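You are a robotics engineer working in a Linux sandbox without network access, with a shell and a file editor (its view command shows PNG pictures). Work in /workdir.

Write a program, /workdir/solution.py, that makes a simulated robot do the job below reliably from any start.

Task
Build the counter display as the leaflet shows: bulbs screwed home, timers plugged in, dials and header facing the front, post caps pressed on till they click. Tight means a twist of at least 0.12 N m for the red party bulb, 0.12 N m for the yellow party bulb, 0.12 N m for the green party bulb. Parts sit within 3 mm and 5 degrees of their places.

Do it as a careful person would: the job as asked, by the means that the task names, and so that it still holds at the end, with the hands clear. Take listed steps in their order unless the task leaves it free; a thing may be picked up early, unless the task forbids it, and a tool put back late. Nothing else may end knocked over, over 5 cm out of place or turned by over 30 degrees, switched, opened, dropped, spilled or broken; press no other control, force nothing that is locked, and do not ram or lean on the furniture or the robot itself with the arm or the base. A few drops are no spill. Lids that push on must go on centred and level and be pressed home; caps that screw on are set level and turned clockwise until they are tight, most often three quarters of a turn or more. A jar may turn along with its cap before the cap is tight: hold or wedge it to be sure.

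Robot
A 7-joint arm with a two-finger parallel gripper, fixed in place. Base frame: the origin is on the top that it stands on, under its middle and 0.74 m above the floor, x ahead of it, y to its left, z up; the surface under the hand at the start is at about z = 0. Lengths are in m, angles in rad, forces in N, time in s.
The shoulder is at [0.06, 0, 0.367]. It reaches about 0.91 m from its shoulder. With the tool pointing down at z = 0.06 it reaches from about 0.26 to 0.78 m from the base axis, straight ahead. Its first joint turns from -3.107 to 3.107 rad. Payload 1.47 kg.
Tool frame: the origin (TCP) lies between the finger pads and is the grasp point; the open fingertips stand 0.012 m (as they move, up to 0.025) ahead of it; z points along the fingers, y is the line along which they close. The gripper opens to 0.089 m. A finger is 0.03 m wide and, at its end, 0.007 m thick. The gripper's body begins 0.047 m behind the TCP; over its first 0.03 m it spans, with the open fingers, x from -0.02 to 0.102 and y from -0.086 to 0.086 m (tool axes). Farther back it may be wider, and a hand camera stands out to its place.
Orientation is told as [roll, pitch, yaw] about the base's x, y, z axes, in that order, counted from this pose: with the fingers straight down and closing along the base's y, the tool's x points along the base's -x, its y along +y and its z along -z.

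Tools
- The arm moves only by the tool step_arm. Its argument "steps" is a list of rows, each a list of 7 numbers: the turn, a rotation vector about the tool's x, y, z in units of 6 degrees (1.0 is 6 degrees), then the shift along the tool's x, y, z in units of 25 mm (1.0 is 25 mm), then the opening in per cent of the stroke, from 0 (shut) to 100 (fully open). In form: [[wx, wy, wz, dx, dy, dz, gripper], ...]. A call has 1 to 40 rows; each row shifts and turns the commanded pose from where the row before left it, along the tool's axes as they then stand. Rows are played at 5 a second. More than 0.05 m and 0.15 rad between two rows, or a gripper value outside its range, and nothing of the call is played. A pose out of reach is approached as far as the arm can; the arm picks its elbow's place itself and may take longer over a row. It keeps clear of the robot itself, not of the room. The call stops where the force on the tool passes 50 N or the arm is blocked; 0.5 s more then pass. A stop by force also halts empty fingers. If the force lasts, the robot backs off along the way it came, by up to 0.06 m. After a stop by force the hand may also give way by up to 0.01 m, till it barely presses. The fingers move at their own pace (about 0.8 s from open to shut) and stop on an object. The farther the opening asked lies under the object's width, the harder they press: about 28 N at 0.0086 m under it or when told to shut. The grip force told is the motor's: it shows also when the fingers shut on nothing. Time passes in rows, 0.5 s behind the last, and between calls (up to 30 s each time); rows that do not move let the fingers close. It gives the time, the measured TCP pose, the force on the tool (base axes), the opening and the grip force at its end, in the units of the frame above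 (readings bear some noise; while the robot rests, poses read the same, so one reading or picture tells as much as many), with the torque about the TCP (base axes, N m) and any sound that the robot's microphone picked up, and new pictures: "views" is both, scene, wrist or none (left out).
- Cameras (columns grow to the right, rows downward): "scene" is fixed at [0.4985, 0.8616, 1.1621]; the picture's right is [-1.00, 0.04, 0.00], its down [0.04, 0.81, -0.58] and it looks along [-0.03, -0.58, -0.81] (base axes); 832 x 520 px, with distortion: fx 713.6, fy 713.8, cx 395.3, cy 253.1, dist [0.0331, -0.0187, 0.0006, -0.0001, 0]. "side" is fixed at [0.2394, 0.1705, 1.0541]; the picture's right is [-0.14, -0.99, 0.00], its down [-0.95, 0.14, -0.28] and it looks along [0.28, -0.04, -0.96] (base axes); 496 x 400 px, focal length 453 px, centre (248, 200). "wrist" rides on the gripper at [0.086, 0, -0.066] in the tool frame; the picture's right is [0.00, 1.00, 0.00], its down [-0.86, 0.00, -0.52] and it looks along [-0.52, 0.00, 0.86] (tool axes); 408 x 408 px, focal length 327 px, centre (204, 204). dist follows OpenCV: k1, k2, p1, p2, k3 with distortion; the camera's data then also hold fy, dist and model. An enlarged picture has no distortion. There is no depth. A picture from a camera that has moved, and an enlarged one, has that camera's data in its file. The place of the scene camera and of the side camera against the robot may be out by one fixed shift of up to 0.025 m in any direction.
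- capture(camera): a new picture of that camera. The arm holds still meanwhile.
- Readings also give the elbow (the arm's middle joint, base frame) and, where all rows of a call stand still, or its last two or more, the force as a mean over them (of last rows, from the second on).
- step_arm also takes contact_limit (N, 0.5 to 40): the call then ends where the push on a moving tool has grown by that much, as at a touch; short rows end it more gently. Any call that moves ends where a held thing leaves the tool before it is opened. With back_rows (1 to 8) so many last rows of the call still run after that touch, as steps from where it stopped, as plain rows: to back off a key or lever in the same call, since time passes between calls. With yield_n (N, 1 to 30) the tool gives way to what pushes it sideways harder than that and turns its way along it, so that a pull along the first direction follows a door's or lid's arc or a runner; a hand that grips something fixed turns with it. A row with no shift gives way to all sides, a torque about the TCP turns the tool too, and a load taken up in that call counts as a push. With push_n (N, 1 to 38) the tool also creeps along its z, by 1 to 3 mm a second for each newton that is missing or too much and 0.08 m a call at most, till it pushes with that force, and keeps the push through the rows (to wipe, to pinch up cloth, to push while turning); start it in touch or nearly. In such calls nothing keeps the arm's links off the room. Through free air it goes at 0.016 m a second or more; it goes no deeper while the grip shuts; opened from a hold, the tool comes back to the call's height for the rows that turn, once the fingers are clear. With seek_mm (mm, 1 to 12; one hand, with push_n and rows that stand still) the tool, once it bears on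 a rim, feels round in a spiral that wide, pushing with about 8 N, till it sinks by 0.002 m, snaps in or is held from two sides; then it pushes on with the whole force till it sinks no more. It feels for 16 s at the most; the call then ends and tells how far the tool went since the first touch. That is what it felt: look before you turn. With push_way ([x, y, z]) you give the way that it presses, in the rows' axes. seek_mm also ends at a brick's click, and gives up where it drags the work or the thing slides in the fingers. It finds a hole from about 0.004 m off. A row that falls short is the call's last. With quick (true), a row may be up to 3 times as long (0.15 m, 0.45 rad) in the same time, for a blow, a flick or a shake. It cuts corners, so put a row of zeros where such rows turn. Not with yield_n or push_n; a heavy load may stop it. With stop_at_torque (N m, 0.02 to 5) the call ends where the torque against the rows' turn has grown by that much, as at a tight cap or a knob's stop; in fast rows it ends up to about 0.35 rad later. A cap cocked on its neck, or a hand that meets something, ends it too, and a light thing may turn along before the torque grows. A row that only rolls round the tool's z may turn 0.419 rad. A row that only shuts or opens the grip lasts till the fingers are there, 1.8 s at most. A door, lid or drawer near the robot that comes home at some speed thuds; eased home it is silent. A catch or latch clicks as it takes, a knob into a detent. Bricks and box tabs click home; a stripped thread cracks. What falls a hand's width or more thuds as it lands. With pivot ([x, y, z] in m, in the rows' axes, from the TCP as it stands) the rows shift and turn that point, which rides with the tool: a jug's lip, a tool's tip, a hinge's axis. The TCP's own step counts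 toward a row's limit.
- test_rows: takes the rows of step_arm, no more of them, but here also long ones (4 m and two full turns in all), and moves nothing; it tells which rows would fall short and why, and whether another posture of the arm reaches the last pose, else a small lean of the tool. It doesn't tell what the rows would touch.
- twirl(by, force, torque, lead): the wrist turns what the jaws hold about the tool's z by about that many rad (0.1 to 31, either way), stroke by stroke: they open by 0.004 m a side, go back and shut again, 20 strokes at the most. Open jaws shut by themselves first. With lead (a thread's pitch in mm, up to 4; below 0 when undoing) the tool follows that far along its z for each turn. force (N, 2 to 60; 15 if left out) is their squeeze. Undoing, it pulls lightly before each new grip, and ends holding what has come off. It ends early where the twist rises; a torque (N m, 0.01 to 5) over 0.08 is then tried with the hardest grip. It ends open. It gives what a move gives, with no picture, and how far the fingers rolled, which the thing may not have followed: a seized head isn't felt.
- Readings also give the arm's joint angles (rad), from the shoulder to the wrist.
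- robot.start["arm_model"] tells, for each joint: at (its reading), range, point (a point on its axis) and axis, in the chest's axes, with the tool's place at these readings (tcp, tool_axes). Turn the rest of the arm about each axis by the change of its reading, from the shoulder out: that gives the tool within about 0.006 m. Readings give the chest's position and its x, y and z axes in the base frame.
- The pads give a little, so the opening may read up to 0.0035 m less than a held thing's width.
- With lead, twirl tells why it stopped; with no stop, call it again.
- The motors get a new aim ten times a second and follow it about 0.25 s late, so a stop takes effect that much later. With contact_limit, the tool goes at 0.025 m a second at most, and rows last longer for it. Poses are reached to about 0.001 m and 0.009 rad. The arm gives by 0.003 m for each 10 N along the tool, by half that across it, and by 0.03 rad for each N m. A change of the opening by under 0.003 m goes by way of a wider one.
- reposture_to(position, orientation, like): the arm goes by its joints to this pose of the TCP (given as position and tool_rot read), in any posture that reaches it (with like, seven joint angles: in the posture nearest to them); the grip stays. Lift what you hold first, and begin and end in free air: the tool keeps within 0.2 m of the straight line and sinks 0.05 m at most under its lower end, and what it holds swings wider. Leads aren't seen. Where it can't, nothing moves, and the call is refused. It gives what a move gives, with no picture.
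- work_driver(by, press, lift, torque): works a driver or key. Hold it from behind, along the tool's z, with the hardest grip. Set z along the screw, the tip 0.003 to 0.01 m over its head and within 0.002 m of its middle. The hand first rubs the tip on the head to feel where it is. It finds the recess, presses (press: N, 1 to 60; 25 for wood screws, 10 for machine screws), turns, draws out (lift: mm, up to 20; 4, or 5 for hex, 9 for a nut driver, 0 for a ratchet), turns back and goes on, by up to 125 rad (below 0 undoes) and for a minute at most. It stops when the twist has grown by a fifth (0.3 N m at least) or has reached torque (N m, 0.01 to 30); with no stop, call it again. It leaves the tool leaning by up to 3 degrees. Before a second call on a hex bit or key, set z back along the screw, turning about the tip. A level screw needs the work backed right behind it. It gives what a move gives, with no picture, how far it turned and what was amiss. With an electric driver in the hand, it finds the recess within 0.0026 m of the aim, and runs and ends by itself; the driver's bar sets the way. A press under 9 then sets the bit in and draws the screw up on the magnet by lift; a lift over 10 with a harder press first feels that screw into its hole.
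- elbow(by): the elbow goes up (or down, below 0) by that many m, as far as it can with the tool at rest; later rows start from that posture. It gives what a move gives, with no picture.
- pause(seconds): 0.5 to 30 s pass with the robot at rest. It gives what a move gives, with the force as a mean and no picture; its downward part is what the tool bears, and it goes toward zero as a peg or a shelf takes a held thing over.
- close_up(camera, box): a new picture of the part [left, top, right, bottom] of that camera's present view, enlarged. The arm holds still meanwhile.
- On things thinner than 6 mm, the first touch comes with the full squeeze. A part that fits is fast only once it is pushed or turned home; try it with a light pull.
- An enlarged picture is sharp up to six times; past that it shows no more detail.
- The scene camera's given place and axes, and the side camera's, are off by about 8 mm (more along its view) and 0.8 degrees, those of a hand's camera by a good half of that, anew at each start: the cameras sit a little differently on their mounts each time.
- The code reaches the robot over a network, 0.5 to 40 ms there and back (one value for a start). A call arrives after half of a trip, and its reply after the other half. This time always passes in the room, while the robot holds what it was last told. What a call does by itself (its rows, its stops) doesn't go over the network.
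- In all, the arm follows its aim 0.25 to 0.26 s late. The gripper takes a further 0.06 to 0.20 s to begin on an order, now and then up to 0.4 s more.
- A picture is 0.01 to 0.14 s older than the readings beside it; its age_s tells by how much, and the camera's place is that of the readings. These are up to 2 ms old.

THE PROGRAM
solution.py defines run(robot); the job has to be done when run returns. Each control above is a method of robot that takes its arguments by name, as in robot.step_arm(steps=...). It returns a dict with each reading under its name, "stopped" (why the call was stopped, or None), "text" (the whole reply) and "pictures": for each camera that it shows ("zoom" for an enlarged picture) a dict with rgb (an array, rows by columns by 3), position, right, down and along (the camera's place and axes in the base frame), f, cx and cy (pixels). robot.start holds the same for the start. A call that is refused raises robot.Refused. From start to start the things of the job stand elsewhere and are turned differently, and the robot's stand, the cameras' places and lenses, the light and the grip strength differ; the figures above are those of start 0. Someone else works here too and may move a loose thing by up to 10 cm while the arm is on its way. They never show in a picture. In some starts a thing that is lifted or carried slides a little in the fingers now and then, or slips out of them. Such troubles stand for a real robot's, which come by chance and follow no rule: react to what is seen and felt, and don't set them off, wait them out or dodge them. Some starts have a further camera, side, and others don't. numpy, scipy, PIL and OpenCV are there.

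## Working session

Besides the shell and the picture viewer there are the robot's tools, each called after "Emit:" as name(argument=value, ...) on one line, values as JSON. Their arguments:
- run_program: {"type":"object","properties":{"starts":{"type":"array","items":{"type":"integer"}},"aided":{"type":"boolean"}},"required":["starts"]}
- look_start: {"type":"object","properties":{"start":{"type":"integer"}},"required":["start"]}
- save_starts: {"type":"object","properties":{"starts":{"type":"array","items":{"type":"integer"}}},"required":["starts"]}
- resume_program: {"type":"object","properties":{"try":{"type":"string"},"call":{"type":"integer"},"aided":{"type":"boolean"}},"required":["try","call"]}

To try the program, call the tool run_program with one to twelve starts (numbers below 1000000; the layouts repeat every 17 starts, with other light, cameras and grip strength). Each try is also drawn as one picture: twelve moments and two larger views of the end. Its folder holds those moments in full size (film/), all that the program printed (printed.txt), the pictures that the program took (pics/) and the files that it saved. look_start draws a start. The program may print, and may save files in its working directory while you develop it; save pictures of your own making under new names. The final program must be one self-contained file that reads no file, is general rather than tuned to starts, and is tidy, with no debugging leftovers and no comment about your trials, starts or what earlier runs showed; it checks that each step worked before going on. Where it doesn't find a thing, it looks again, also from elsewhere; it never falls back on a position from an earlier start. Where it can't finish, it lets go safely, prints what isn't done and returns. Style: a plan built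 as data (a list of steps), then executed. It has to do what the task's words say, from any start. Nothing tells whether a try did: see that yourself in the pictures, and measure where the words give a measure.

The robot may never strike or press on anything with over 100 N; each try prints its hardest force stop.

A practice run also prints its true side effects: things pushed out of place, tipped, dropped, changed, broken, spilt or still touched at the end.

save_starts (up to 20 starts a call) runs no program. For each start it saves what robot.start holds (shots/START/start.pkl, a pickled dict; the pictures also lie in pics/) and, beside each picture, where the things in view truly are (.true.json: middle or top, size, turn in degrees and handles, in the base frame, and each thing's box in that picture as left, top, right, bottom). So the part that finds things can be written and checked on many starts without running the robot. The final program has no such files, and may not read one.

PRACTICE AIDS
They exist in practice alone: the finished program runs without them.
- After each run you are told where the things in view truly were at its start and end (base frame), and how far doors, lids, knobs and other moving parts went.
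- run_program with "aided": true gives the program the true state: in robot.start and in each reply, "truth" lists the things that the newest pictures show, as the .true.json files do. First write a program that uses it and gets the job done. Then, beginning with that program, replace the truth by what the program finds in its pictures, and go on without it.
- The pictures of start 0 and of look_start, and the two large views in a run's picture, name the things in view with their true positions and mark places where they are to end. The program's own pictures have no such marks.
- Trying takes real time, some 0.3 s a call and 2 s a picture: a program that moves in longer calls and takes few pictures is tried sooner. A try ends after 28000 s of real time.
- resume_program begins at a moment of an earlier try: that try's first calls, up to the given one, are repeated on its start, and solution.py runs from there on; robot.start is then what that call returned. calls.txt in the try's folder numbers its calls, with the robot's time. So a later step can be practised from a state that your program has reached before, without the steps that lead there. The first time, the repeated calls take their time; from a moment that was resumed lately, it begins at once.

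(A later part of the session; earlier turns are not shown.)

```bash
cd /workdir && wc -l dev/src/*.py && cat dev/src/70_eyes.py
```

```text
    94 dev/src/00_head.py
   165 dev/src/10_kin.py
   113 dev/src/20_arm.py
   280 dev/src/30_vision.py
   108 dev/src/40_kit.py
   357 dev/src/50_parts.py
   177 dev/src/60_cell.py
   391 dev/src/70_eyes.py
   418 dev/src/80_build.py
    48 dev/src/90_main.py
  2151 total
# ---------------------------------------------------------------- looking with the hand camera

def is_sound(result, support=0.5):
    return result.support > support and result.count >= 20


def settle(views, kind, guess, slide):
    """The pose of a part that lies near the guess and in the same way, and the fit."""
    pivot, play, along = guess @ pose(kind.anchor), kind.play, 0.01
    if tilt_of(guess) > 0.3:
        pivot, play = pose(pivot[:3, 3]), (1e-4, 1e-4, 1e-4, 0.2)
    elif isinstance(kind, Card) and abs(unit(apply(inv(pivot), views[0].pose[:3, 3]))[1]) < 0.25:
        along = 0.0002
    return fit_pose(views, kind.outline, guess, (along, 0.01, play[0]), play[1:],
                    (0.003, 0.002, 0.0012, 0.0007, 0.0005), slide, pivot)


def recognise(views, kind, guesses, refine, trust=1.15):
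    """Refines the guesses, trusting the later ones less; gives the best pose and its fit, or None."""
    best, least = None, 0
    for found, result in map(refine, guesses):
        if is_sound(result) and result.merit > least and all(kind.faces_right(view, found) for view in views):
            best, least = (found, result), trust * result.merit
    return best


def likeness(view, kind, T, reach):
    """A quick measure of how well the part shows within reach of T, and the pixel that its anchor then has."""
    seen = inv(view.pose) @ T
    anchor = apply(seen, kind.anchor)
    shape = kind.outline(inv(seen)[:3, 3])[::2]
    shape = shape[view.sees(apply(T, shape[:, :3]))]
    if len(shape) < 10:
        return -1, view.pixels(anchor)
    shift, score = best_shift(view, shape, *edge_pixels(view, shape, seen), reach * view.focal[0] / anchor[2], 8)
    return score * len(shape) ** 0.3, view.pixels(anchor) + shift


def peaks(view, kind, marks):
    """The middles of the patches in which the marks of a part crowd, the densest first."""
    scale = view.focal[0] / norm(view.on_level(view.centre, 0.04) - view.pose[:3, 3])
    marks = cv2.GaussianBlur(marks, (0, 0), kind.blur * scale)
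    span = scale * norm(np.ptp(kind.balls[:, :3], axis=0))
    pixels = np.stack(np.meshgrid(*map(np.arange, view.size)), -1)
    for _ in range(12):
        top = np.unravel_index(marks.argmax(), marks.shape)
        if marks[top] < 0.04:
            return
        near = norm(pixels - pixels[top], axis=2) < max(0.8 * span, 2 * kind.blur * scale)
        labels = cv2.connectedComponents((near & (marks > 0.4 * marks[top])).astype(np.uint8))[1]
        patch = labels == labels[top]
        yield pixels[patch].mean(0)
        marks[cv2.GaussianBlur(patch.astype(np.float32), (0, 0), kind.blur * scale) > 0.05] = 0


def attitudes(kind, centre, level):
    """Poses in which a part may be met with round a point: resting on a level, or without one, turned any way."""
    if level is not None:
        return [pose((*centre[:2], level)) @ turn @ rest for _, rest in kind.rests for turn in turns(kind.headings)]
    spiral = [spin(X, np.arccos(1 - (i + 0.5) / 40)) @ spin(Z, 2.4 * i) for i in range(80)]
    return [pose(centre) @ turn @ tilt @ pose(-kind.anchor) for tilt in spiral for turn in turns(16)]


def make_out(views, kind, centre, level):
    """The pose, near a point, that several views bear out best, and the fit; or None."""
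    rated, guesses = [], []
    for T in attitudes(kind, centre, level):
        scores, pixels = zip(*(likeness(view, kind, T, 1.5 * kind.blur) for view in views))
        anchor = apply(T, kind.anchor)
        places = [view.on_level(pixel, anchor[2]) for view, pixel in zip(views, pixels)]
        place = meeting(views, pixels, centre) if level is None else np.mean(places, axis=0)
        rated.append((sum(scores), pose(place - anchor) @ T))
    for _, T in sorted(rated, key=lambda pair: -pair[0]):
        if len(guesses) < 10 and all(apart(kind.nearest(T, other), other)[1] > 20 * DEG for other in guesses):
            guesses.append(T)

    def refine(guess, reaches=(0.003, 0.002, 0.0012, 0.0007, 0.0005)):
        return fit_pose(views, kind.outline, guess, 0.01, 0.2, reaches, pivot=guess @ pose(kind.anchor))

    best, _ = max((refine(refine(T, (0.008, 0.006, 0.004, 0.003))[0]) for T in guesses), key=lambda pair: pair[1].merit)
    return recognise(views, kind, best @ np.array(kind.lookalike), refine, 1.0)


class Eyes:
    """Finds the kit and its parts, and sees how a part lies in the hand."""

    def __init__(self, cell):
        self.cell, self.arm = cell, cell.arm
        self.mount, self.balance = np.eye(4), 1.0
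        self.blemishes = []

    def view(self, box=None):
        view = View(self.arm.picture(box), self.mount, self.balance)
        view.fingers = moved(self.arm.tool, finger_blocks(self.arm.gap))
        if self.cell.held:
            self.cell.held.pose = self.arm.tool @ self.cell.hold
        return view

    def focus(self, view, part=None):
        """Sets what may hide a part, or else the plinth, in this view."""
        cell = self.cell
        view.screens = view.fingers + cell.part_blocks(part)
        if part:
            view.screens += moved(cell.kit, PLINTH) + moved(cell.board, BOARD[1:])
        return view

    def viewpoints(self, point, distance, sides, slant, part, margin):
        """The few best poses of the tool for a view of a point."""
        cell = self.cell
        aim = apply(CAMERA_IN_TOOL, distance * unit(np.array((0, -0.08, 1))))
        ways = np.array(list(itertools.product(np.arange(12) * 30 * DEG, np.array((-20, -5, 10, 25)) * DEG)))
        poses = np.array([hand_pose(point, *way) @ pose(-aim) for way in ways])
        costs = cell.rate(poses[:, None], self.arm.balls(), cell.blocks(), margin)
        costs += 2 * np.abs(27 * DEG - ways[:, 1] - slant)
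        if sides is not None:
            costs += 1.5 * np.abs(wrap(ways[:, :1] - sides)).min(1)
        if part:
            spots = apply(part.pose, part.kind.balls[:, :3])
            costs += [3 * screened(eye, spots, cell.blocks(part)).mean() for eye in (poses @ CAMERA_IN_TOOL)[:, :3, 3]]
        return [poses[i] for i in np.argsort(costs)[:4] if np.isfinite(costs[i])]

    def look_at(self, point, distance, sides=None, slant=20 * DEG, part=None, margin=0.015):
        """A view of a point: if it can be had, from that distance, one of those azimuths and that far off the vertical."""
        for farther in (0, 0.06, 0.13, 0.22):
            for goal in self.viewpoints(point, distance + farther, sides, slant, part, margin):
                try:
                    self.cell.travel(goal)
                    return self.view()
                except Lost:
                    raise
                except Trouble:
                    continue
        raise Trouble('there is no place to look from')

    def glance(self):
        """The kit's rough pose from the fixed cameras; the arm makes way for them if it has to."""
        arm = self.arm
        cameras = [name for name in ('scene', 'side') if name in arm.robot.start['pictures']]
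        for swing in (0, 0.9, -0.9, 0.01):
            if swing:
                self.cell.travel(hand_pose((0.06 + 0.33 * np.cos(swing), 0.33 * np.sin(swing), 0.42), swing))
            for name in cameras + ['wrist']:
                kit = find_plinth(View(arm.robot.capture(camera=name)['pictures'][name]))
                if kit is not None:
                    yield kit

    def survey(self, homes):
        """Finds the kit, measures the hand camera's mount on the plinth, and looks where the parts are."""
        cell = self.cell
        for kit in self.glance():
            self.lay_out(kit, homes)
            first = self.look_at(apply(kit, 0.05 * Z), 0.38, slant=10 * DEG, margin=0.06)
            kit = find_plinth(first)
            if kit is not None:
                break
        else:
            raise Trouble('the plinth is not to be seen')
        self.lay_out(kit, homes)
        self.balance = white_balance(first, kit)
        views, heading = [first], azimuth(kit[:, 0])
        for at, distance, side, slant in (((0.27, 0.07, 0.05), 0.34, 180, 15), ((0.13, 0, 0.06), 0.17, 90, 30),
                                          ((0, -0.01, 0.06), 0.19, 200, 30), ((-0.13, 0, 0.06), 0.17, 0, 30),
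                                          ((-0.27, 0.07, 0.08), 0.36, 0, 20)):
            views.append(self.look_at(apply(cell.kit, at), distance, heading + side * DEG, slant * DEG, margin=0.03))
            self.align(views)
        if self.align(views).support < 0.5:
            raise Trouble('the pictures of the plinth do not agree')
        self.lay_out(cell.kit, homes)
        overviews = [views[1] if apply(inv(cell.kit), part.place)[0] > 0 else views[-1] for part in cell.parts]
        for part, view in zip(cell.parts, overviews):
            self.track(part, view)
        for part, view in zip(cell.parts, overviews):
            if not part.seen:
                self.search(part, view)
        if all(part.seen for part in cell.parts):
            self.blemishes = [(view, cv2.dilate(self.marks(view), np.ones((5, 5)))) for view in views[:2] + views[-1:]]

    def lay_out(self, kit, homes):
        self.cell.kit = self.cell.board = kit
        self.cell.parts = [Part(kind, kit @ home) for kind, home in homes]

    def align(self, views):
        """Refines the kit's pose and the camera's mount on all views so far."""
        for view in views:
            self.focus(view)
        self.cell.kit, self.mount, result = calibrate(
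            views, self.cell.kit, self.mount, (0.01, 0.01, 1e-5, 1e-5, 1e-5, 0.03), (0.005,) * 3 + (0.012,) * 3, 0.012)
        for view in views:
            view.pose = view.given @ self.mount
        return result

    def check_plinth(self, view):
        """Follows the plinth if it has shifted a little; False if it is not where it was."""
        kit, result = fit_pose([self.focus(view)], plinth_outline, self.cell.kit, (0.002, 0.002, 1e-6),
                               (1e-6, 1e-6, 0.003), (0.003, 0.0015, 0.0008, 0.0005))
        if result.support > 0.5 and result.count > 40:
            self.cell.move_kit(kit)
        return result.support > 0.5 or result.tried < 40

    def refind_plinth(self):
        cell = self.cell
        for side in np.arange(3) * 120 * DEG:
            view = self.focus(self.look_at(apply(cell.kit, 0.05 * Z), 0.34, side, 10 * DEG, margin=0.04))
            fits = [fit_pose([view], plinth_outline, guess, (0.01, 0.01, 1e-6), (1e-6, 1e-6, 0.05),
                             (0.005, 0.003, 0.002, 0.001, 0.0006), 0.02) for guess in [cell.kit] + plinth_guesses(view)]
            kit, result = max(fits, key=lambda pair: pair[1].merit)
            if result.support > 0.55 and result.count > 40:
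                return cell.move_kit(kit)
        raise Trouble('the plinth is not to be seen')

    def track(self, part, view):
        """Whether a view shows the part about where it was; its pose is then brought up to date."""
        kind, views = part.kind, [self.focus(view, part)]
        guesses = kind.bedded(part.pose, self.cell.level(part.place)) @ np.array(kind.doubts)
        found = recognise(views, kind, guesses, lambda guess: settle(views, kind, guess, 0.008))
        part.seen = bool(found) and is_sound(found[1], 0.65 if tilt_of(found[0]) < 0.3 else 0.55)
        if part.seen:
            part.pose = found[0]
        return part.seen

    def unclaimed(self, view, part=None):
        """A picture of how likely a stray part is to show at each pixel, given the known things."""
        cell, eye = self.cell, view.pose[:3, 3]
        pixels = np.stack(np.meshgrid(np.arange(1, view.size[0], 3), np.arange(1, view.size[1], 3)), -1)
        points = view.on_level(pixels, -0.003).reshape(-1, 3)

        def shadow(blocks, operation=cv2.MORPH_DILATE):
            mask = screened(eye, points, blocks).reshape(pixels.shape[:2])
            return cv2.morphologyEx(mask.astype(np.uint8), operation, np.ones((4, 4)))

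        known = shadow(view.fingers + STAND + moved(cell.board, BACKDROP[:2]) + cell.part_blocks(part))
        if not (part and part.kind.colour):
            known |= shadow(moved(cell.kit, FITTINGS + ROSES) + moved(cell.board, BOARD[1:] + LABEL))
            for B, half, _ in moved(cell.kit, PLINTH[-1:]) + moved(cell.board, BOARD[:1]):
                known |= shadow([(B, half, 0)], cv2.MORPH_GRADIENT)
                known |= shadow([(raised(B, half[2]), half * (1, 1, 0.01), 0)], cv2.MORPH_GRADIENT)
            for earlier, blemishes in self.blemishes:
                known |= earlier.look_up(blemishes, view.on_level(pixels, BOARD_TOP)) > 0.3
        return cv2.resize((1 - known) * (0.3 + 0.7 * shadow(moved(cell.board, BOARD[:1]))), tuple(view.size))

    def marks(self, view, part=None):
        """A picture of what hints at a stray part: its colour, or else the edges of something grey."""
        if part and part.kind.colour:
            return part.kind.colour.paint(view.rgb) * self.unclaimed(view, part)
        light = np.log(view.rgb.mean(-1) + 15)
        sharp, soft = (np.hypot(*np.gradient(cv2.GaussianBlur(light, (0, 0), size))) for size in (1.0, 4.0))
        grey = cv2.dilate(ramp(view.rgb.min(-1) / (view.rgb.max(-1) + 10), 0.6, 0.7), np.ones((5, 5)))
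        return ramp(sharp - soft, 0.005, 0.015) * grey * self.unclaimed(view, part)

    def study(self, part, centre):
        """Looks from several sides at what lies near a point; True if that is the part, whose pose is then known."""
        kind, views, pixels = part.kind, [], []
        for side in (0, 120 * DEG, 240 * DEG):
            aim = np.r_[centre[:2], max(centre[2], kind.anchor[2])]
            view = self.focus(self.look_at(aim, 0.19 + kind.anchor[2], side, 30 * DEG), part)
            pixel = next((pixel for pixel in peaks(view, kind, self.marks(view, part))
                          if norm(view.on_level(pixel, centre[2]) - centre) < 0.04 + kind.anchor[2]), None)
            if pixel is not None:
                views, pixels = views + [view], pixels + [pixel]
                centre = meeting(views, pixels, centre)
            if not views:
                return False
            levels = [self.cell.level(centre), None][:len(views) - 1]
            finds = [(found[1].merit * (0.87 if level is None else 1), *found) for level in levels
                     if (found := make_out(views, kind, centre, level))]
            if finds:
                _, T, result = max(finds, key=lambda find: find[0])
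                if is_sound(result, 0.75 if len(views) < 3 else 0.55) and self.is_vacant(part, T):
                    T = nearest(T, kind.twins, part.pose)
                    part.pose, part.seen = kind.bedded(T, self.cell.level(apply(T, kind.anchor))), True
                    return True
        return False

    def is_vacant(self, part, T):
        """Whether a part can be at this pose without being mistaken for another."""
        return all(norm(apply(T, part.kind.anchor) - other.place) > 0.012
                   for other in self.cell.parts if other.seen and other is not part)

    def spot(self, part, view, tried):
        """Studies the places in a view that hint at a part, but for those already tried; True if it is found."""
        for pixel in itertools.islice(peaks(view, part.kind, self.marks(view, part)), 3):
            point = view.on_level(pixel, 0.035)
            x, y, _ = apply(inv(self.cell.board), point)
            if abs(x) < 0.6 and -0.35 < y < 0.28 and all(norm(point - other) > 0.03 for other in tried):
                tried.append(point)
                if self.study(part, point):
                    return True
        return False

    def search(self, part, view=None):
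        """Looks for a part: in the given view, from round where it was, and then all over the board."""
        cell, tried, part.seen = self.cell, [], False
        near = np.r_[part.place[:2], 0.04]
        stations = sorted((apply(cell.board, (x, y, 0.04)) for y in (0.1, -0.15) for x in (-0.35, 0, 0.35)),
                          key=lambda point: norm(point - near))
        for i, point in enumerate([None] * bool(view) + [near] * 2 + stations):
            with contextlib.suppress(Trouble):
                if point is not None:
                    cell.open_to(STROKE)
                    view = self.look_at(point, 0.28 + part.kind.anchor[2] if point is near else 0.38, 2.2 * i, 15 * DEG)
                if self.track(part, view) or self.spot(part, view, tried):
                    return

    def retrace(self, part, haunts):
        """Looks whether a part that left the fingers right over one of its haunts has dropped into it."""
        fallen = raised(part.pose, self.cell.level(part.place) - part.pose[2, 3])
        for T in haunts:
            if norm((T - fallen)[:2, 3]) < 0.02:
                part.pose = T
                self.cell.open_to(STROKE)
                if self.track(part, self.look_at(part.place, 0.2 + part.kind.anchor[2], slant=40 * DEG, part=part)):
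                    return
        part.pose = fallen

    def face(self, part):
        """Looks at the face of a standing card, since its edge does not show where it is along its length."""
        if part.seen and tilt_of(part.pose) < 0.3:
            sides = azimuth(part.pose[:, 1]) + np.array((0, np.pi))
            view = self.look_at(part.place, 0.16 + 2.5 * part.kind.anchor[2], sides, 40 * DEG, part)
            if not self.track(part, view):
                self.search(part, view)

    def review(self, point):
        """Looks whether the loose parts round a point are still where they were."""
        self.cell.open_to(STROKE)
        view = self.look_at(point, 0.3)
        near = [part for part in self.cell.parts if not part.fitted and norm(part.place - point) < 0.13]
        for part in [part for part in near if not self.track(part, view)]:
            self.search(part, view)

    def check_hold(self, view, rolls):
        """Measures how the part lies between the pads, where it can slide and turn."""
        cell, part = self.cell, self.cell.held
        kind, seen, view = part.kind, inv(self.arm.camera @ self.mount), self.focus(view, part)
        free = (0.003, 0.0002, 0.003, 0.001 + 0.2 * max(rolls), 0.05, 0.001)

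        def measure(views, hold, reaches, slide=0.0):
            result = fit([(self.focus(each, part), kind.outline, lambda values: seen @ nudge(values) @ hold)
                          for each in views], free, reaches, slide)
            return nudge(result.values) @ hold, result

        def rating(pair):
            distance, angle = apart(pair[0] @ pose(kind.anchor), cell.hold @ pose(kind.anchor))
            return pair[1].merit * pair[1].support * (1 - 4 * distance - 0.5 * angle)

        sag = -self.arm.tool[2, :3] * (1, 0, 1)
        trials = [pose(slide * sag, (roll, swing, 0)) @ cell.hold for roll in rolls
                  for slide in (0, 0.006, 0.012, 0.018) for swing in np.arange(-24, 25, 3) * DEG]
        trials.sort(key=lambda trial: -likeness(view, kind, self.arm.tool @ trial, 0.004)[0])
        fits = ([measure([view], cell.hold, (0.0012, 0.0012, 0.0007))]
                + [measure([view], trial, (0.002, 0.0012, 0.0007), 0.004) for trial in trials[:8]])
        hold, result = max(fits, key=rating)
        if is_sound(result):
            points = apply(self.arm.tool @ hold, kind.outline(inv(seen @ hold)[:3, 3])[:, :3])
            points = points[view.sees(points)]
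            rows = view.project(points)[:, 1]
            views = [view, self.view(view.box_around(points[rows < rows.min() + 60], 25))]
            cell.carry(part, max((measure(views, hold, (0.001, 0.0006, 0.0004)) for hold, _ in fits), key=rating)[0])

    def shows_home(self, part, goal, views):
        """Whether the views show a part at its goal, to within 3 mm and 5 degrees."""
        kind, views = part.kind, [self.focus(view, part) for view in views]
        goal = nearest(goal, kind.alike + kind.twins, part.pose)
        believed = nearest(goal, kind.lookalike, part.pose)
        found = recognise(views, kind, [believed], lambda guess: fit_pose(
            views, kind.outline, guess, (0.0001, 0.0001, 0.006), kind.wobble, (0.004, 0.003, 0.002, 0.0012, 0.0007, 0.0005)))
        part.seen = bool(found)
        if part.seen:
            part.pose = found[0]
        return part.seen and misplacement(kind, part.pose, goal) < 1

    def inspect(self, part, goal):
        """Looks, from several sides if need be, whether a part is at its goal."""
        kind, views = part.kind, []
        front = azimuth(self.cell.kit[:, 1]) + np.array((0, np.pi))
        for turn in (0.8, -0.8, 0) if isinstance(kind, Ticket) else (0, 0.7, -0.7):
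            sides = front + turn if turn or isinstance(kind, Card) else None
            distance = 0.13 + 2 * kind.anchor[2] * (1 + 0.7 * bool(views))
            part.seen = True
            views.append(self.look_at(apply(goal, kind.anchor), distance, sides, 45 * DEG, part))
            if self.shows_home(part, goal, views):
                return True
        return False


def misplacement(kind, T, goal):
    """How far a part is from its place, as a share of what is allowed.  It cannot lie deeper than its seat."""
    x, y, z = apply(T, kind.anchor) - apply(goal, kind.anchor)
    return max(norm((x, y, max(z, 0))) / 0.003, apart(T, goal)[1] / (5 * DEG))
```

```bash
cd /workdir && cat dev/src/30_vision.py
```

```text
# ---------------------------------------------------------------- fitting shapes to pictures

BRIGHT = np.ones(3) / 3


class View:
    """A picture, its camera, and the blocks that may stand between the camera and what it looks at."""

    def __init__(self, picture, mount=np.eye(4), balance=1.0):
        self.rgb = (picture['rgb'] * balance).astype(np.float32)
        self.size = np.array(self.rgb.shape[1::-1])
        self.given = camera_pose(picture)
        self.pose = self.given @ mount
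        self.focal = np.array([picture['f'], picture.get('fy', picture['f'])])
        self.centre = np.array([picture['cx'], picture['cy']]) - 0.5
        self.bend = np.array(picture.get('dist', (0.0, 0.0)))[:2]
        self.screens = []

    def pixels(self, points):
        """Where points given in the camera's frame show."""
        flat = points[..., :2] / np.maximum(points[..., 2:], 1e-3)
        r2 = np.minimum((flat * flat).sum(-1, keepdims=True), 1)
        return self.centre + self.focal * flat * (1 + self.bend[0] * r2 + self.bend[1] * r2 * r2)

    def project(self, points):
        return self.pixels(apply(inv(self.pose), points))

    def on_level(self, pixels, height):
        """The points at that height which show at the pixels."""
        flat = (np.asarray(pixels) - self.centre) / self.focal
        r2 = (flat * flat).sum(-1, keepdims=True)
        rays = np.concatenate([flat / (1 + self.bend[0] * r2 + self.bend[1] * r2 * r2), np.ones_like(r2)], axis=-1)
        eye, rays = self.pose[:3, 3], rays @ self.pose[:3, :3].T
        return eye + rays * (height - eye[2]) / np.minimum(rays[..., 2:], -1e-3)

    def inside(self, pixels, border=1):
        return ((pixels >= border) & (pixels <= self.size - 1 - border)).all(-1)

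    def colours(self, pixels):
        flat = pixels.reshape(len(pixels), -1, 2).astype(np.float32)
        found = cv2.remap(self.rgb, flat, None, cv2.INTER_LINEAR, borderMode=cv2.BORDER_REPLICATE)
        return found.reshape(*pixels.shape[:-1], 3)

    def look_up(self, image, points):
        """Values of a one-channel image at points of the base frame; 0 outside the picture."""
        pixels = self.project(points)
        column, row = np.moveaxis(np.clip(np.rint(pixels), 0, self.size - 1).astype(int), -1, 0)
        return image[row, column] * self.inside(pixels)

    def sees(self, points):
        return self.inside(self.project(points), 3) & ~screened(self.pose[:3, 3], points, self.screens)

    def box_around(self, points, border=6):
        """A box for close_up that holds the points."""
        pixels = self.project(points)
        low, high = pixels.min(0) - border, pixels.max(0) + border
        half = np.minimum(self.size * max(((high - low) / self.size).max(), 1 / 6), self.size) / 2
        middle = np.clip((low + high) / 2, half, self.size - half)
        return np.rint(np.r_[middle - half, middle + half]).astype(int).tolist()


def screened(eye, points, blocks):
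    """Which of the points are hidden from the eye by a block."""
    if not blocks:
        return np.zeros(len(points), bool)
    poses, halves, roundings = map(np.array, zip(*blocks))
    origins, ways = (eye - poses[:, None, :3, 3]) @ poses[:, :3, :3], (points - eye) @ poses[:, :3, :3]
    ways[np.abs(ways) < 1e-9] = 1e-9
    middle, half = -origins / ways, (halves + roundings[:, None])[:, None] / np.abs(ways)
    end = 1 - 0.002 / norm(points - eye, axis=1)
    return (np.maximum((middle - half).max(2), 0) < np.minimum((middle + half).min(2), end)).any(0)


def meeting(views, pixels, near):
    """The point that shows at these pixels of the views; as far as they leave that open, it keeps near a given one."""
    normal, known = 0.01 * np.eye(3), 0.01 * near
    for view, pixel in zip(views, pixels):
        eye = view.pose[:3, 3]
        way = unit(view.on_level(pixel, 0) - eye)
        across = np.eye(3) - np.outer(way, way)
        normal, known = normal + across, known + across @ eye
    return np.linalg.solve(normal, known)


# An edge is a row of 13 numbers: a point, the edge's direction there, a direction that leads out of the shape, the
# mix of red, green and blue that is stronger inside than outside, and 1 if that mix may just as well be weaker.
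NO_EDGES = np.zeros((0, 13))


def edges(points, along, outward, mix, either=0):
    count = len(points)
    return np.hstack([np.broadcast_to(part, (count, width))
                      for part, width in ((points, 3), (along, 3), (outward, 3), (mix, 3), (either, 1))])


def line(a, b, outward, mix, count, trim=0.12, either=0):
    a, b = np.array(a, float), np.array(b, float)
    return edges(a + np.linspace(trim, 1 - trim, count)[:, None] * (b - a), unit(b - a), outward, mix, either)


def ring(centre, radius, mix, count, normal=Z, either=0):
    first = unit(np.cross(normal, X if abs(normal[0]) < 0.9 else Y))
    angles = np.arange(count)[:, None] * 2 * np.pi / count
    outward = np.cos(angles) * first + np.sin(angles) * np.cross(normal, first)
    return edges(np.add(centre, radius * outward), np.cross(normal, outward), outward, mix, either)


def frame(centre, half_x, half_y, mix, count, trim=0.15):
    """The four sides of a level rectangle."""
    return np.vstack([line(np.add(centre, out - along), np.add(centre, out + along), unit(out), mix, count, trim)
                      for out, along in ((half_x * X, half_y * Y), (-half_x * X, half_y * Y),
                                         (half_y * Y, half_x * X), (-half_y * Y, half_x * X))])


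def skyline(rim, eye):
    """Those edges of a top face whose side wall is turned away from the eye."""
    return rim[((rim[:, :3] - eye) * rim[:, 6:9]).sum(1) > -0.01]


def near_side(rim, eye):
    return rim[(unit(eye - rim[:, :3]) * rim[:, 6:9]).sum(1) > 0.1]


def ball_outline(centre, radius, eye, mix, count):
    way, distance = unit(eye - centre), norm(eye - centre)
    return ring(centre + way * radius ** 2 / distance, radius * np.sqrt(1 - (radius / distance) ** 2), mix, count, way)


def cone_outline(foot, head, eye, mix, count, either=0):
    """The two flanks of a cone round the z axis, given by its height and radius at either end."""
    (z0, r0), (z1, r1) = foot, head
    slope = (r1 - r0) / (z1 - z0)
    share = (r0 + slope * (eye[2] - z0)) / max(norm(eye[:2]), 1e-6)
    if abs(share) >= 1:
        return NO_EDGES
    sides = [apply(spin(Z, azimuth(eye) + way * np.arccos(share)), X) for way in (-1, 1)]
    return np.vstack([line(r0 * side + z0 * Z, r1 * side + z1 * Z, side - slope * Z, mix, count, either=either)
                      for side in sides])


def placed(T, shape):
    return np.hstack([apply(T, shape[:, :3]), shape[:, 3:6] @ T[:3, :3].T, shape[:, 6:9] @ T[:3, :3].T, shape[:, 9:]])


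def box_outline(centre, half, eye, mix, spacing, rounding=0.0, either=0):
    """The silhouette of a box; `half` includes the rounding."""
    found, axes, half = [NO_EDGES], np.eye(3), np.array(half, float)
    for i, j, k in ((0, 1, 2), (1, 2, 0), (2, 0, 1)):
        for a, b in itertools.product((-1, 1), repeat=2):
            corner = np.add(centre, a * (half[j] - rounding) * axes[j] + b * (half[k] - rounding) * axes[k])
            way = eye - corner
            if (a * way[j] > rounding) != (b * way[k] > rounding):
                outward = unit(np.cross(axes[i], way))
                outward *= np.sign(outward @ (a * axes[j] + b * axes[k]))
                middle, reach = corner + rounding * outward, (half[i] - rounding) * axes[i]
                count = int(np.clip(2 * half[i] / spacing, 2, 24))
                found.append(line(middle - reach, middle + reach, outward, mix, count, max(0.3 / count, 0.04), either))
    return np.vstack(found)


def edge_pixels(view, shape, T):
    """Pixels of the edges of a shape that stands at T in the camera's frame, and their outward normals."""
    at = view.pixels(apply(T, shape[:, :3]))
    along = view.pixels(apply(T, shape[:, :3] + 1e-4 * shape[:, 3:6])) - at
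    outward = view.pixels(apply(T, shape[:, :3] + 1e-4 * shape[:, 6:9])) - at
    normals = unit(along[:, ::-1] * (1, -1))
    return at, normals * np.sign((normals * outward).sum(1))[:, None]


def contrasts(view, shape, at, normals, reach):
    """How strong an edge of the right kind is at each offset along the normals."""
    step = max(0.5, reach / 16)
    count = int(np.ceil(reach / step)) + 4
    offsets = np.arange(-count, count + 1) * step
    spots = at[:, None, None] + offsets[:, None, None] * normals[:, None, None] \
        + np.array([-1.2, 0, 1.2])[:, None] * (normals[:, ::-1] * (1, -1))[:, None, None]
    colours = view.colours(spots).mean(2)
    slope = -gaussian_filter1d(np.einsum('nkc,nc->nk', colours, shape[:, 9:12]), 1.6, axis=1, order=1) / step
    slope = np.where(shape[:, 12:] > 0, np.abs(slope), slope) * view.inside(spots[:, :, 1])
    level = 12 + colours.mean((1, 2))[:, None]
    return offsets[3:-3], (slope * max(1, step) / level)[:, 3:-3]


def best_shift(view, shape, at, normals, reach, steps=14):
    """The shift of the whole outline, in pixels, that lays it best on the picture's edges, and how well."""
    step = max(1.0, reach / steps)
    span = np.arange(-reach, reach + step / 2, step)
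    shifts = np.stack(np.meshgrid(span, span), -1).reshape(-1, 2)
    spots, across = at[:, None] + shifts, (1.0 + step / 2) * normals[:, None]
    inner, outer = view.colours(spots - across), view.colours(spots + across)
    step_down = np.einsum('nkc,nc->nk', inner - outer, shape[:, 9:12]) / (12 + (inner + outer).mean(-1) / 2)
    step_down = np.where(shape[:, 12:] > 0, np.abs(step_down), step_down) * view.inside(spots)
    scores = np.clip(step_down, -0.1, 0.25).mean(0)
    return shifts[scores.argmax()], scores.max()


def match_edges(view, outline, T, reach, slide=0.0):
    """Visible edge points of a shape at T in the camera's frame, their matches in the picture, and which are good."""
    shape = outline(inv(T)[:3, 3])
    shape = shape[view.sees(apply(view.pose @ T, shape[:, :3]))]
    if len(shape) < 4:
        return np.zeros((0, 3)), np.zeros((0, 2)), np.zeros((0, 2)), np.zeros(0, bool)
    at, normals = edge_pixels(view, shape, T)
    scale = view.focal[0] / np.median(apply(T, shape[:, :3])[:, 2])
    if slide:
        at = at + best_shift(view, shape, at, normals, slide * scale)[0]
    offsets, strength = contrasts(view, shape, at, normals, max(1.5, reach * scale))
    peaks = (strength[:, 1:-1] >= strength[:, :-2]) & (strength[:, 1:-1] >= strength[:, 2:])
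    best = (strength[:, 1:-1] * peaks * (1 - 0.5 * (offsets[1:-1] / offsets[-1]) ** 2)).argmax(1)
    rows = np.arange(len(best))
    before, top, after = (strength[rows, best + i] for i in range(3))
    fraction = np.clip(0.5 * (before - after) / np.minimum(before - 2 * top + after, -1e-9), -0.5, 0.5)
    offset = offsets[best + 1] + fraction * (offsets[1] - offsets[0])
    return shape[:, :3], at + offset[:, None] * normals, normals, peaks[rows, best] & (top > 0.015)


@dataclass
class Fit:
    """Fitted parameters, the number of edges in view, and how many of them the pictures bear out."""
    values: np.ndarray
    tried: int
    count: int

    @property
    def support(self):
        return self.count / max(self.tried, 1)

    @property
    def merit(self):
        return self.count * self.support


def fit(terms, spread, reaches, slide=0.0):
    """Parameters, starting from zero with the given spread, that lay outlines on pictures.

    A term is a view, an outline, and a function from the parameters to the shape's pose in that camera's frame.
    """
    spread = np.array(spread, float)
    values, tweak = np.zeros(len(spread)), np.eye(len(spread)) * 1e-6
    for turn, reach in enumerate(reaches):
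        matches = [match_edges(view, outline, place(values), reach, slide if turn == 0 else 0)
                   for view, outline, place in terms]
        good = np.concatenate([match[3] for match in matches])
        metres = np.concatenate([apply(place(values), match[0])[:, 2] / view.focal[0]
                                 for (view, _, place), match in zip(terms, matches)])
        noise = np.hypot(0.3, 6e-5 / metres)

        def misses(trial):
            return np.concatenate([((view.pixels(apply(place(trial), points)) - found) * normals).sum(1)
                                   for (view, _, place), (points, found, normals, _) in zip(terms, matches)])

        miss = misses(values)
        slopes = np.array([misses(values + change) - miss for change in tweak]).T * 1e6
        step = np.zeros(len(spread))
        for softness in ((8, 3, 1, 1) if turn == 0 and slide else (2, 1, 1, 1)):
            weights = good / noise ** 2 / (1 + ((miss + slopes @ step) / softness / (noise + 0.2 * reach / metres)) ** 2)
            normal = (slopes.T * weights) @ slopes + np.diag(spread ** -2)
            step = -np.linalg.solve(normal, (slopes.T * weights) @ miss + values / spread ** 2)
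        values = values + step
    close = good & (np.abs(miss + slopes @ step) < 3 * noise)
    return Fit(values, len(close), int(close.sum()))


def nudge(values):
    return pose(values[:3], values[3:6])


def fit_pose(views, outline, guess, shift, turn, reaches, slide=0.0, pivot=None):
    """The pose near the guess that fits the views; `shift` and `turn` are its spreads in the pivot's frame."""
    pivot = guess if pivot is None else pivot
    rest = inv(pivot) @ guess
    terms = [(view, outline, lambda values, seen=inv(view.pose) @ pivot: seen @ nudge(values) @ rest) for view in views]
    result = fit(terms, np.r_[np.broadcast_to(shift, 3), np.broadcast_to(turn, 3)], reaches, slide)
    return pivot @ nudge(result.values) @ rest, result


def ramp(values, low, high):
    return np.clip((values - low) / (high - low), 0, 1)
```

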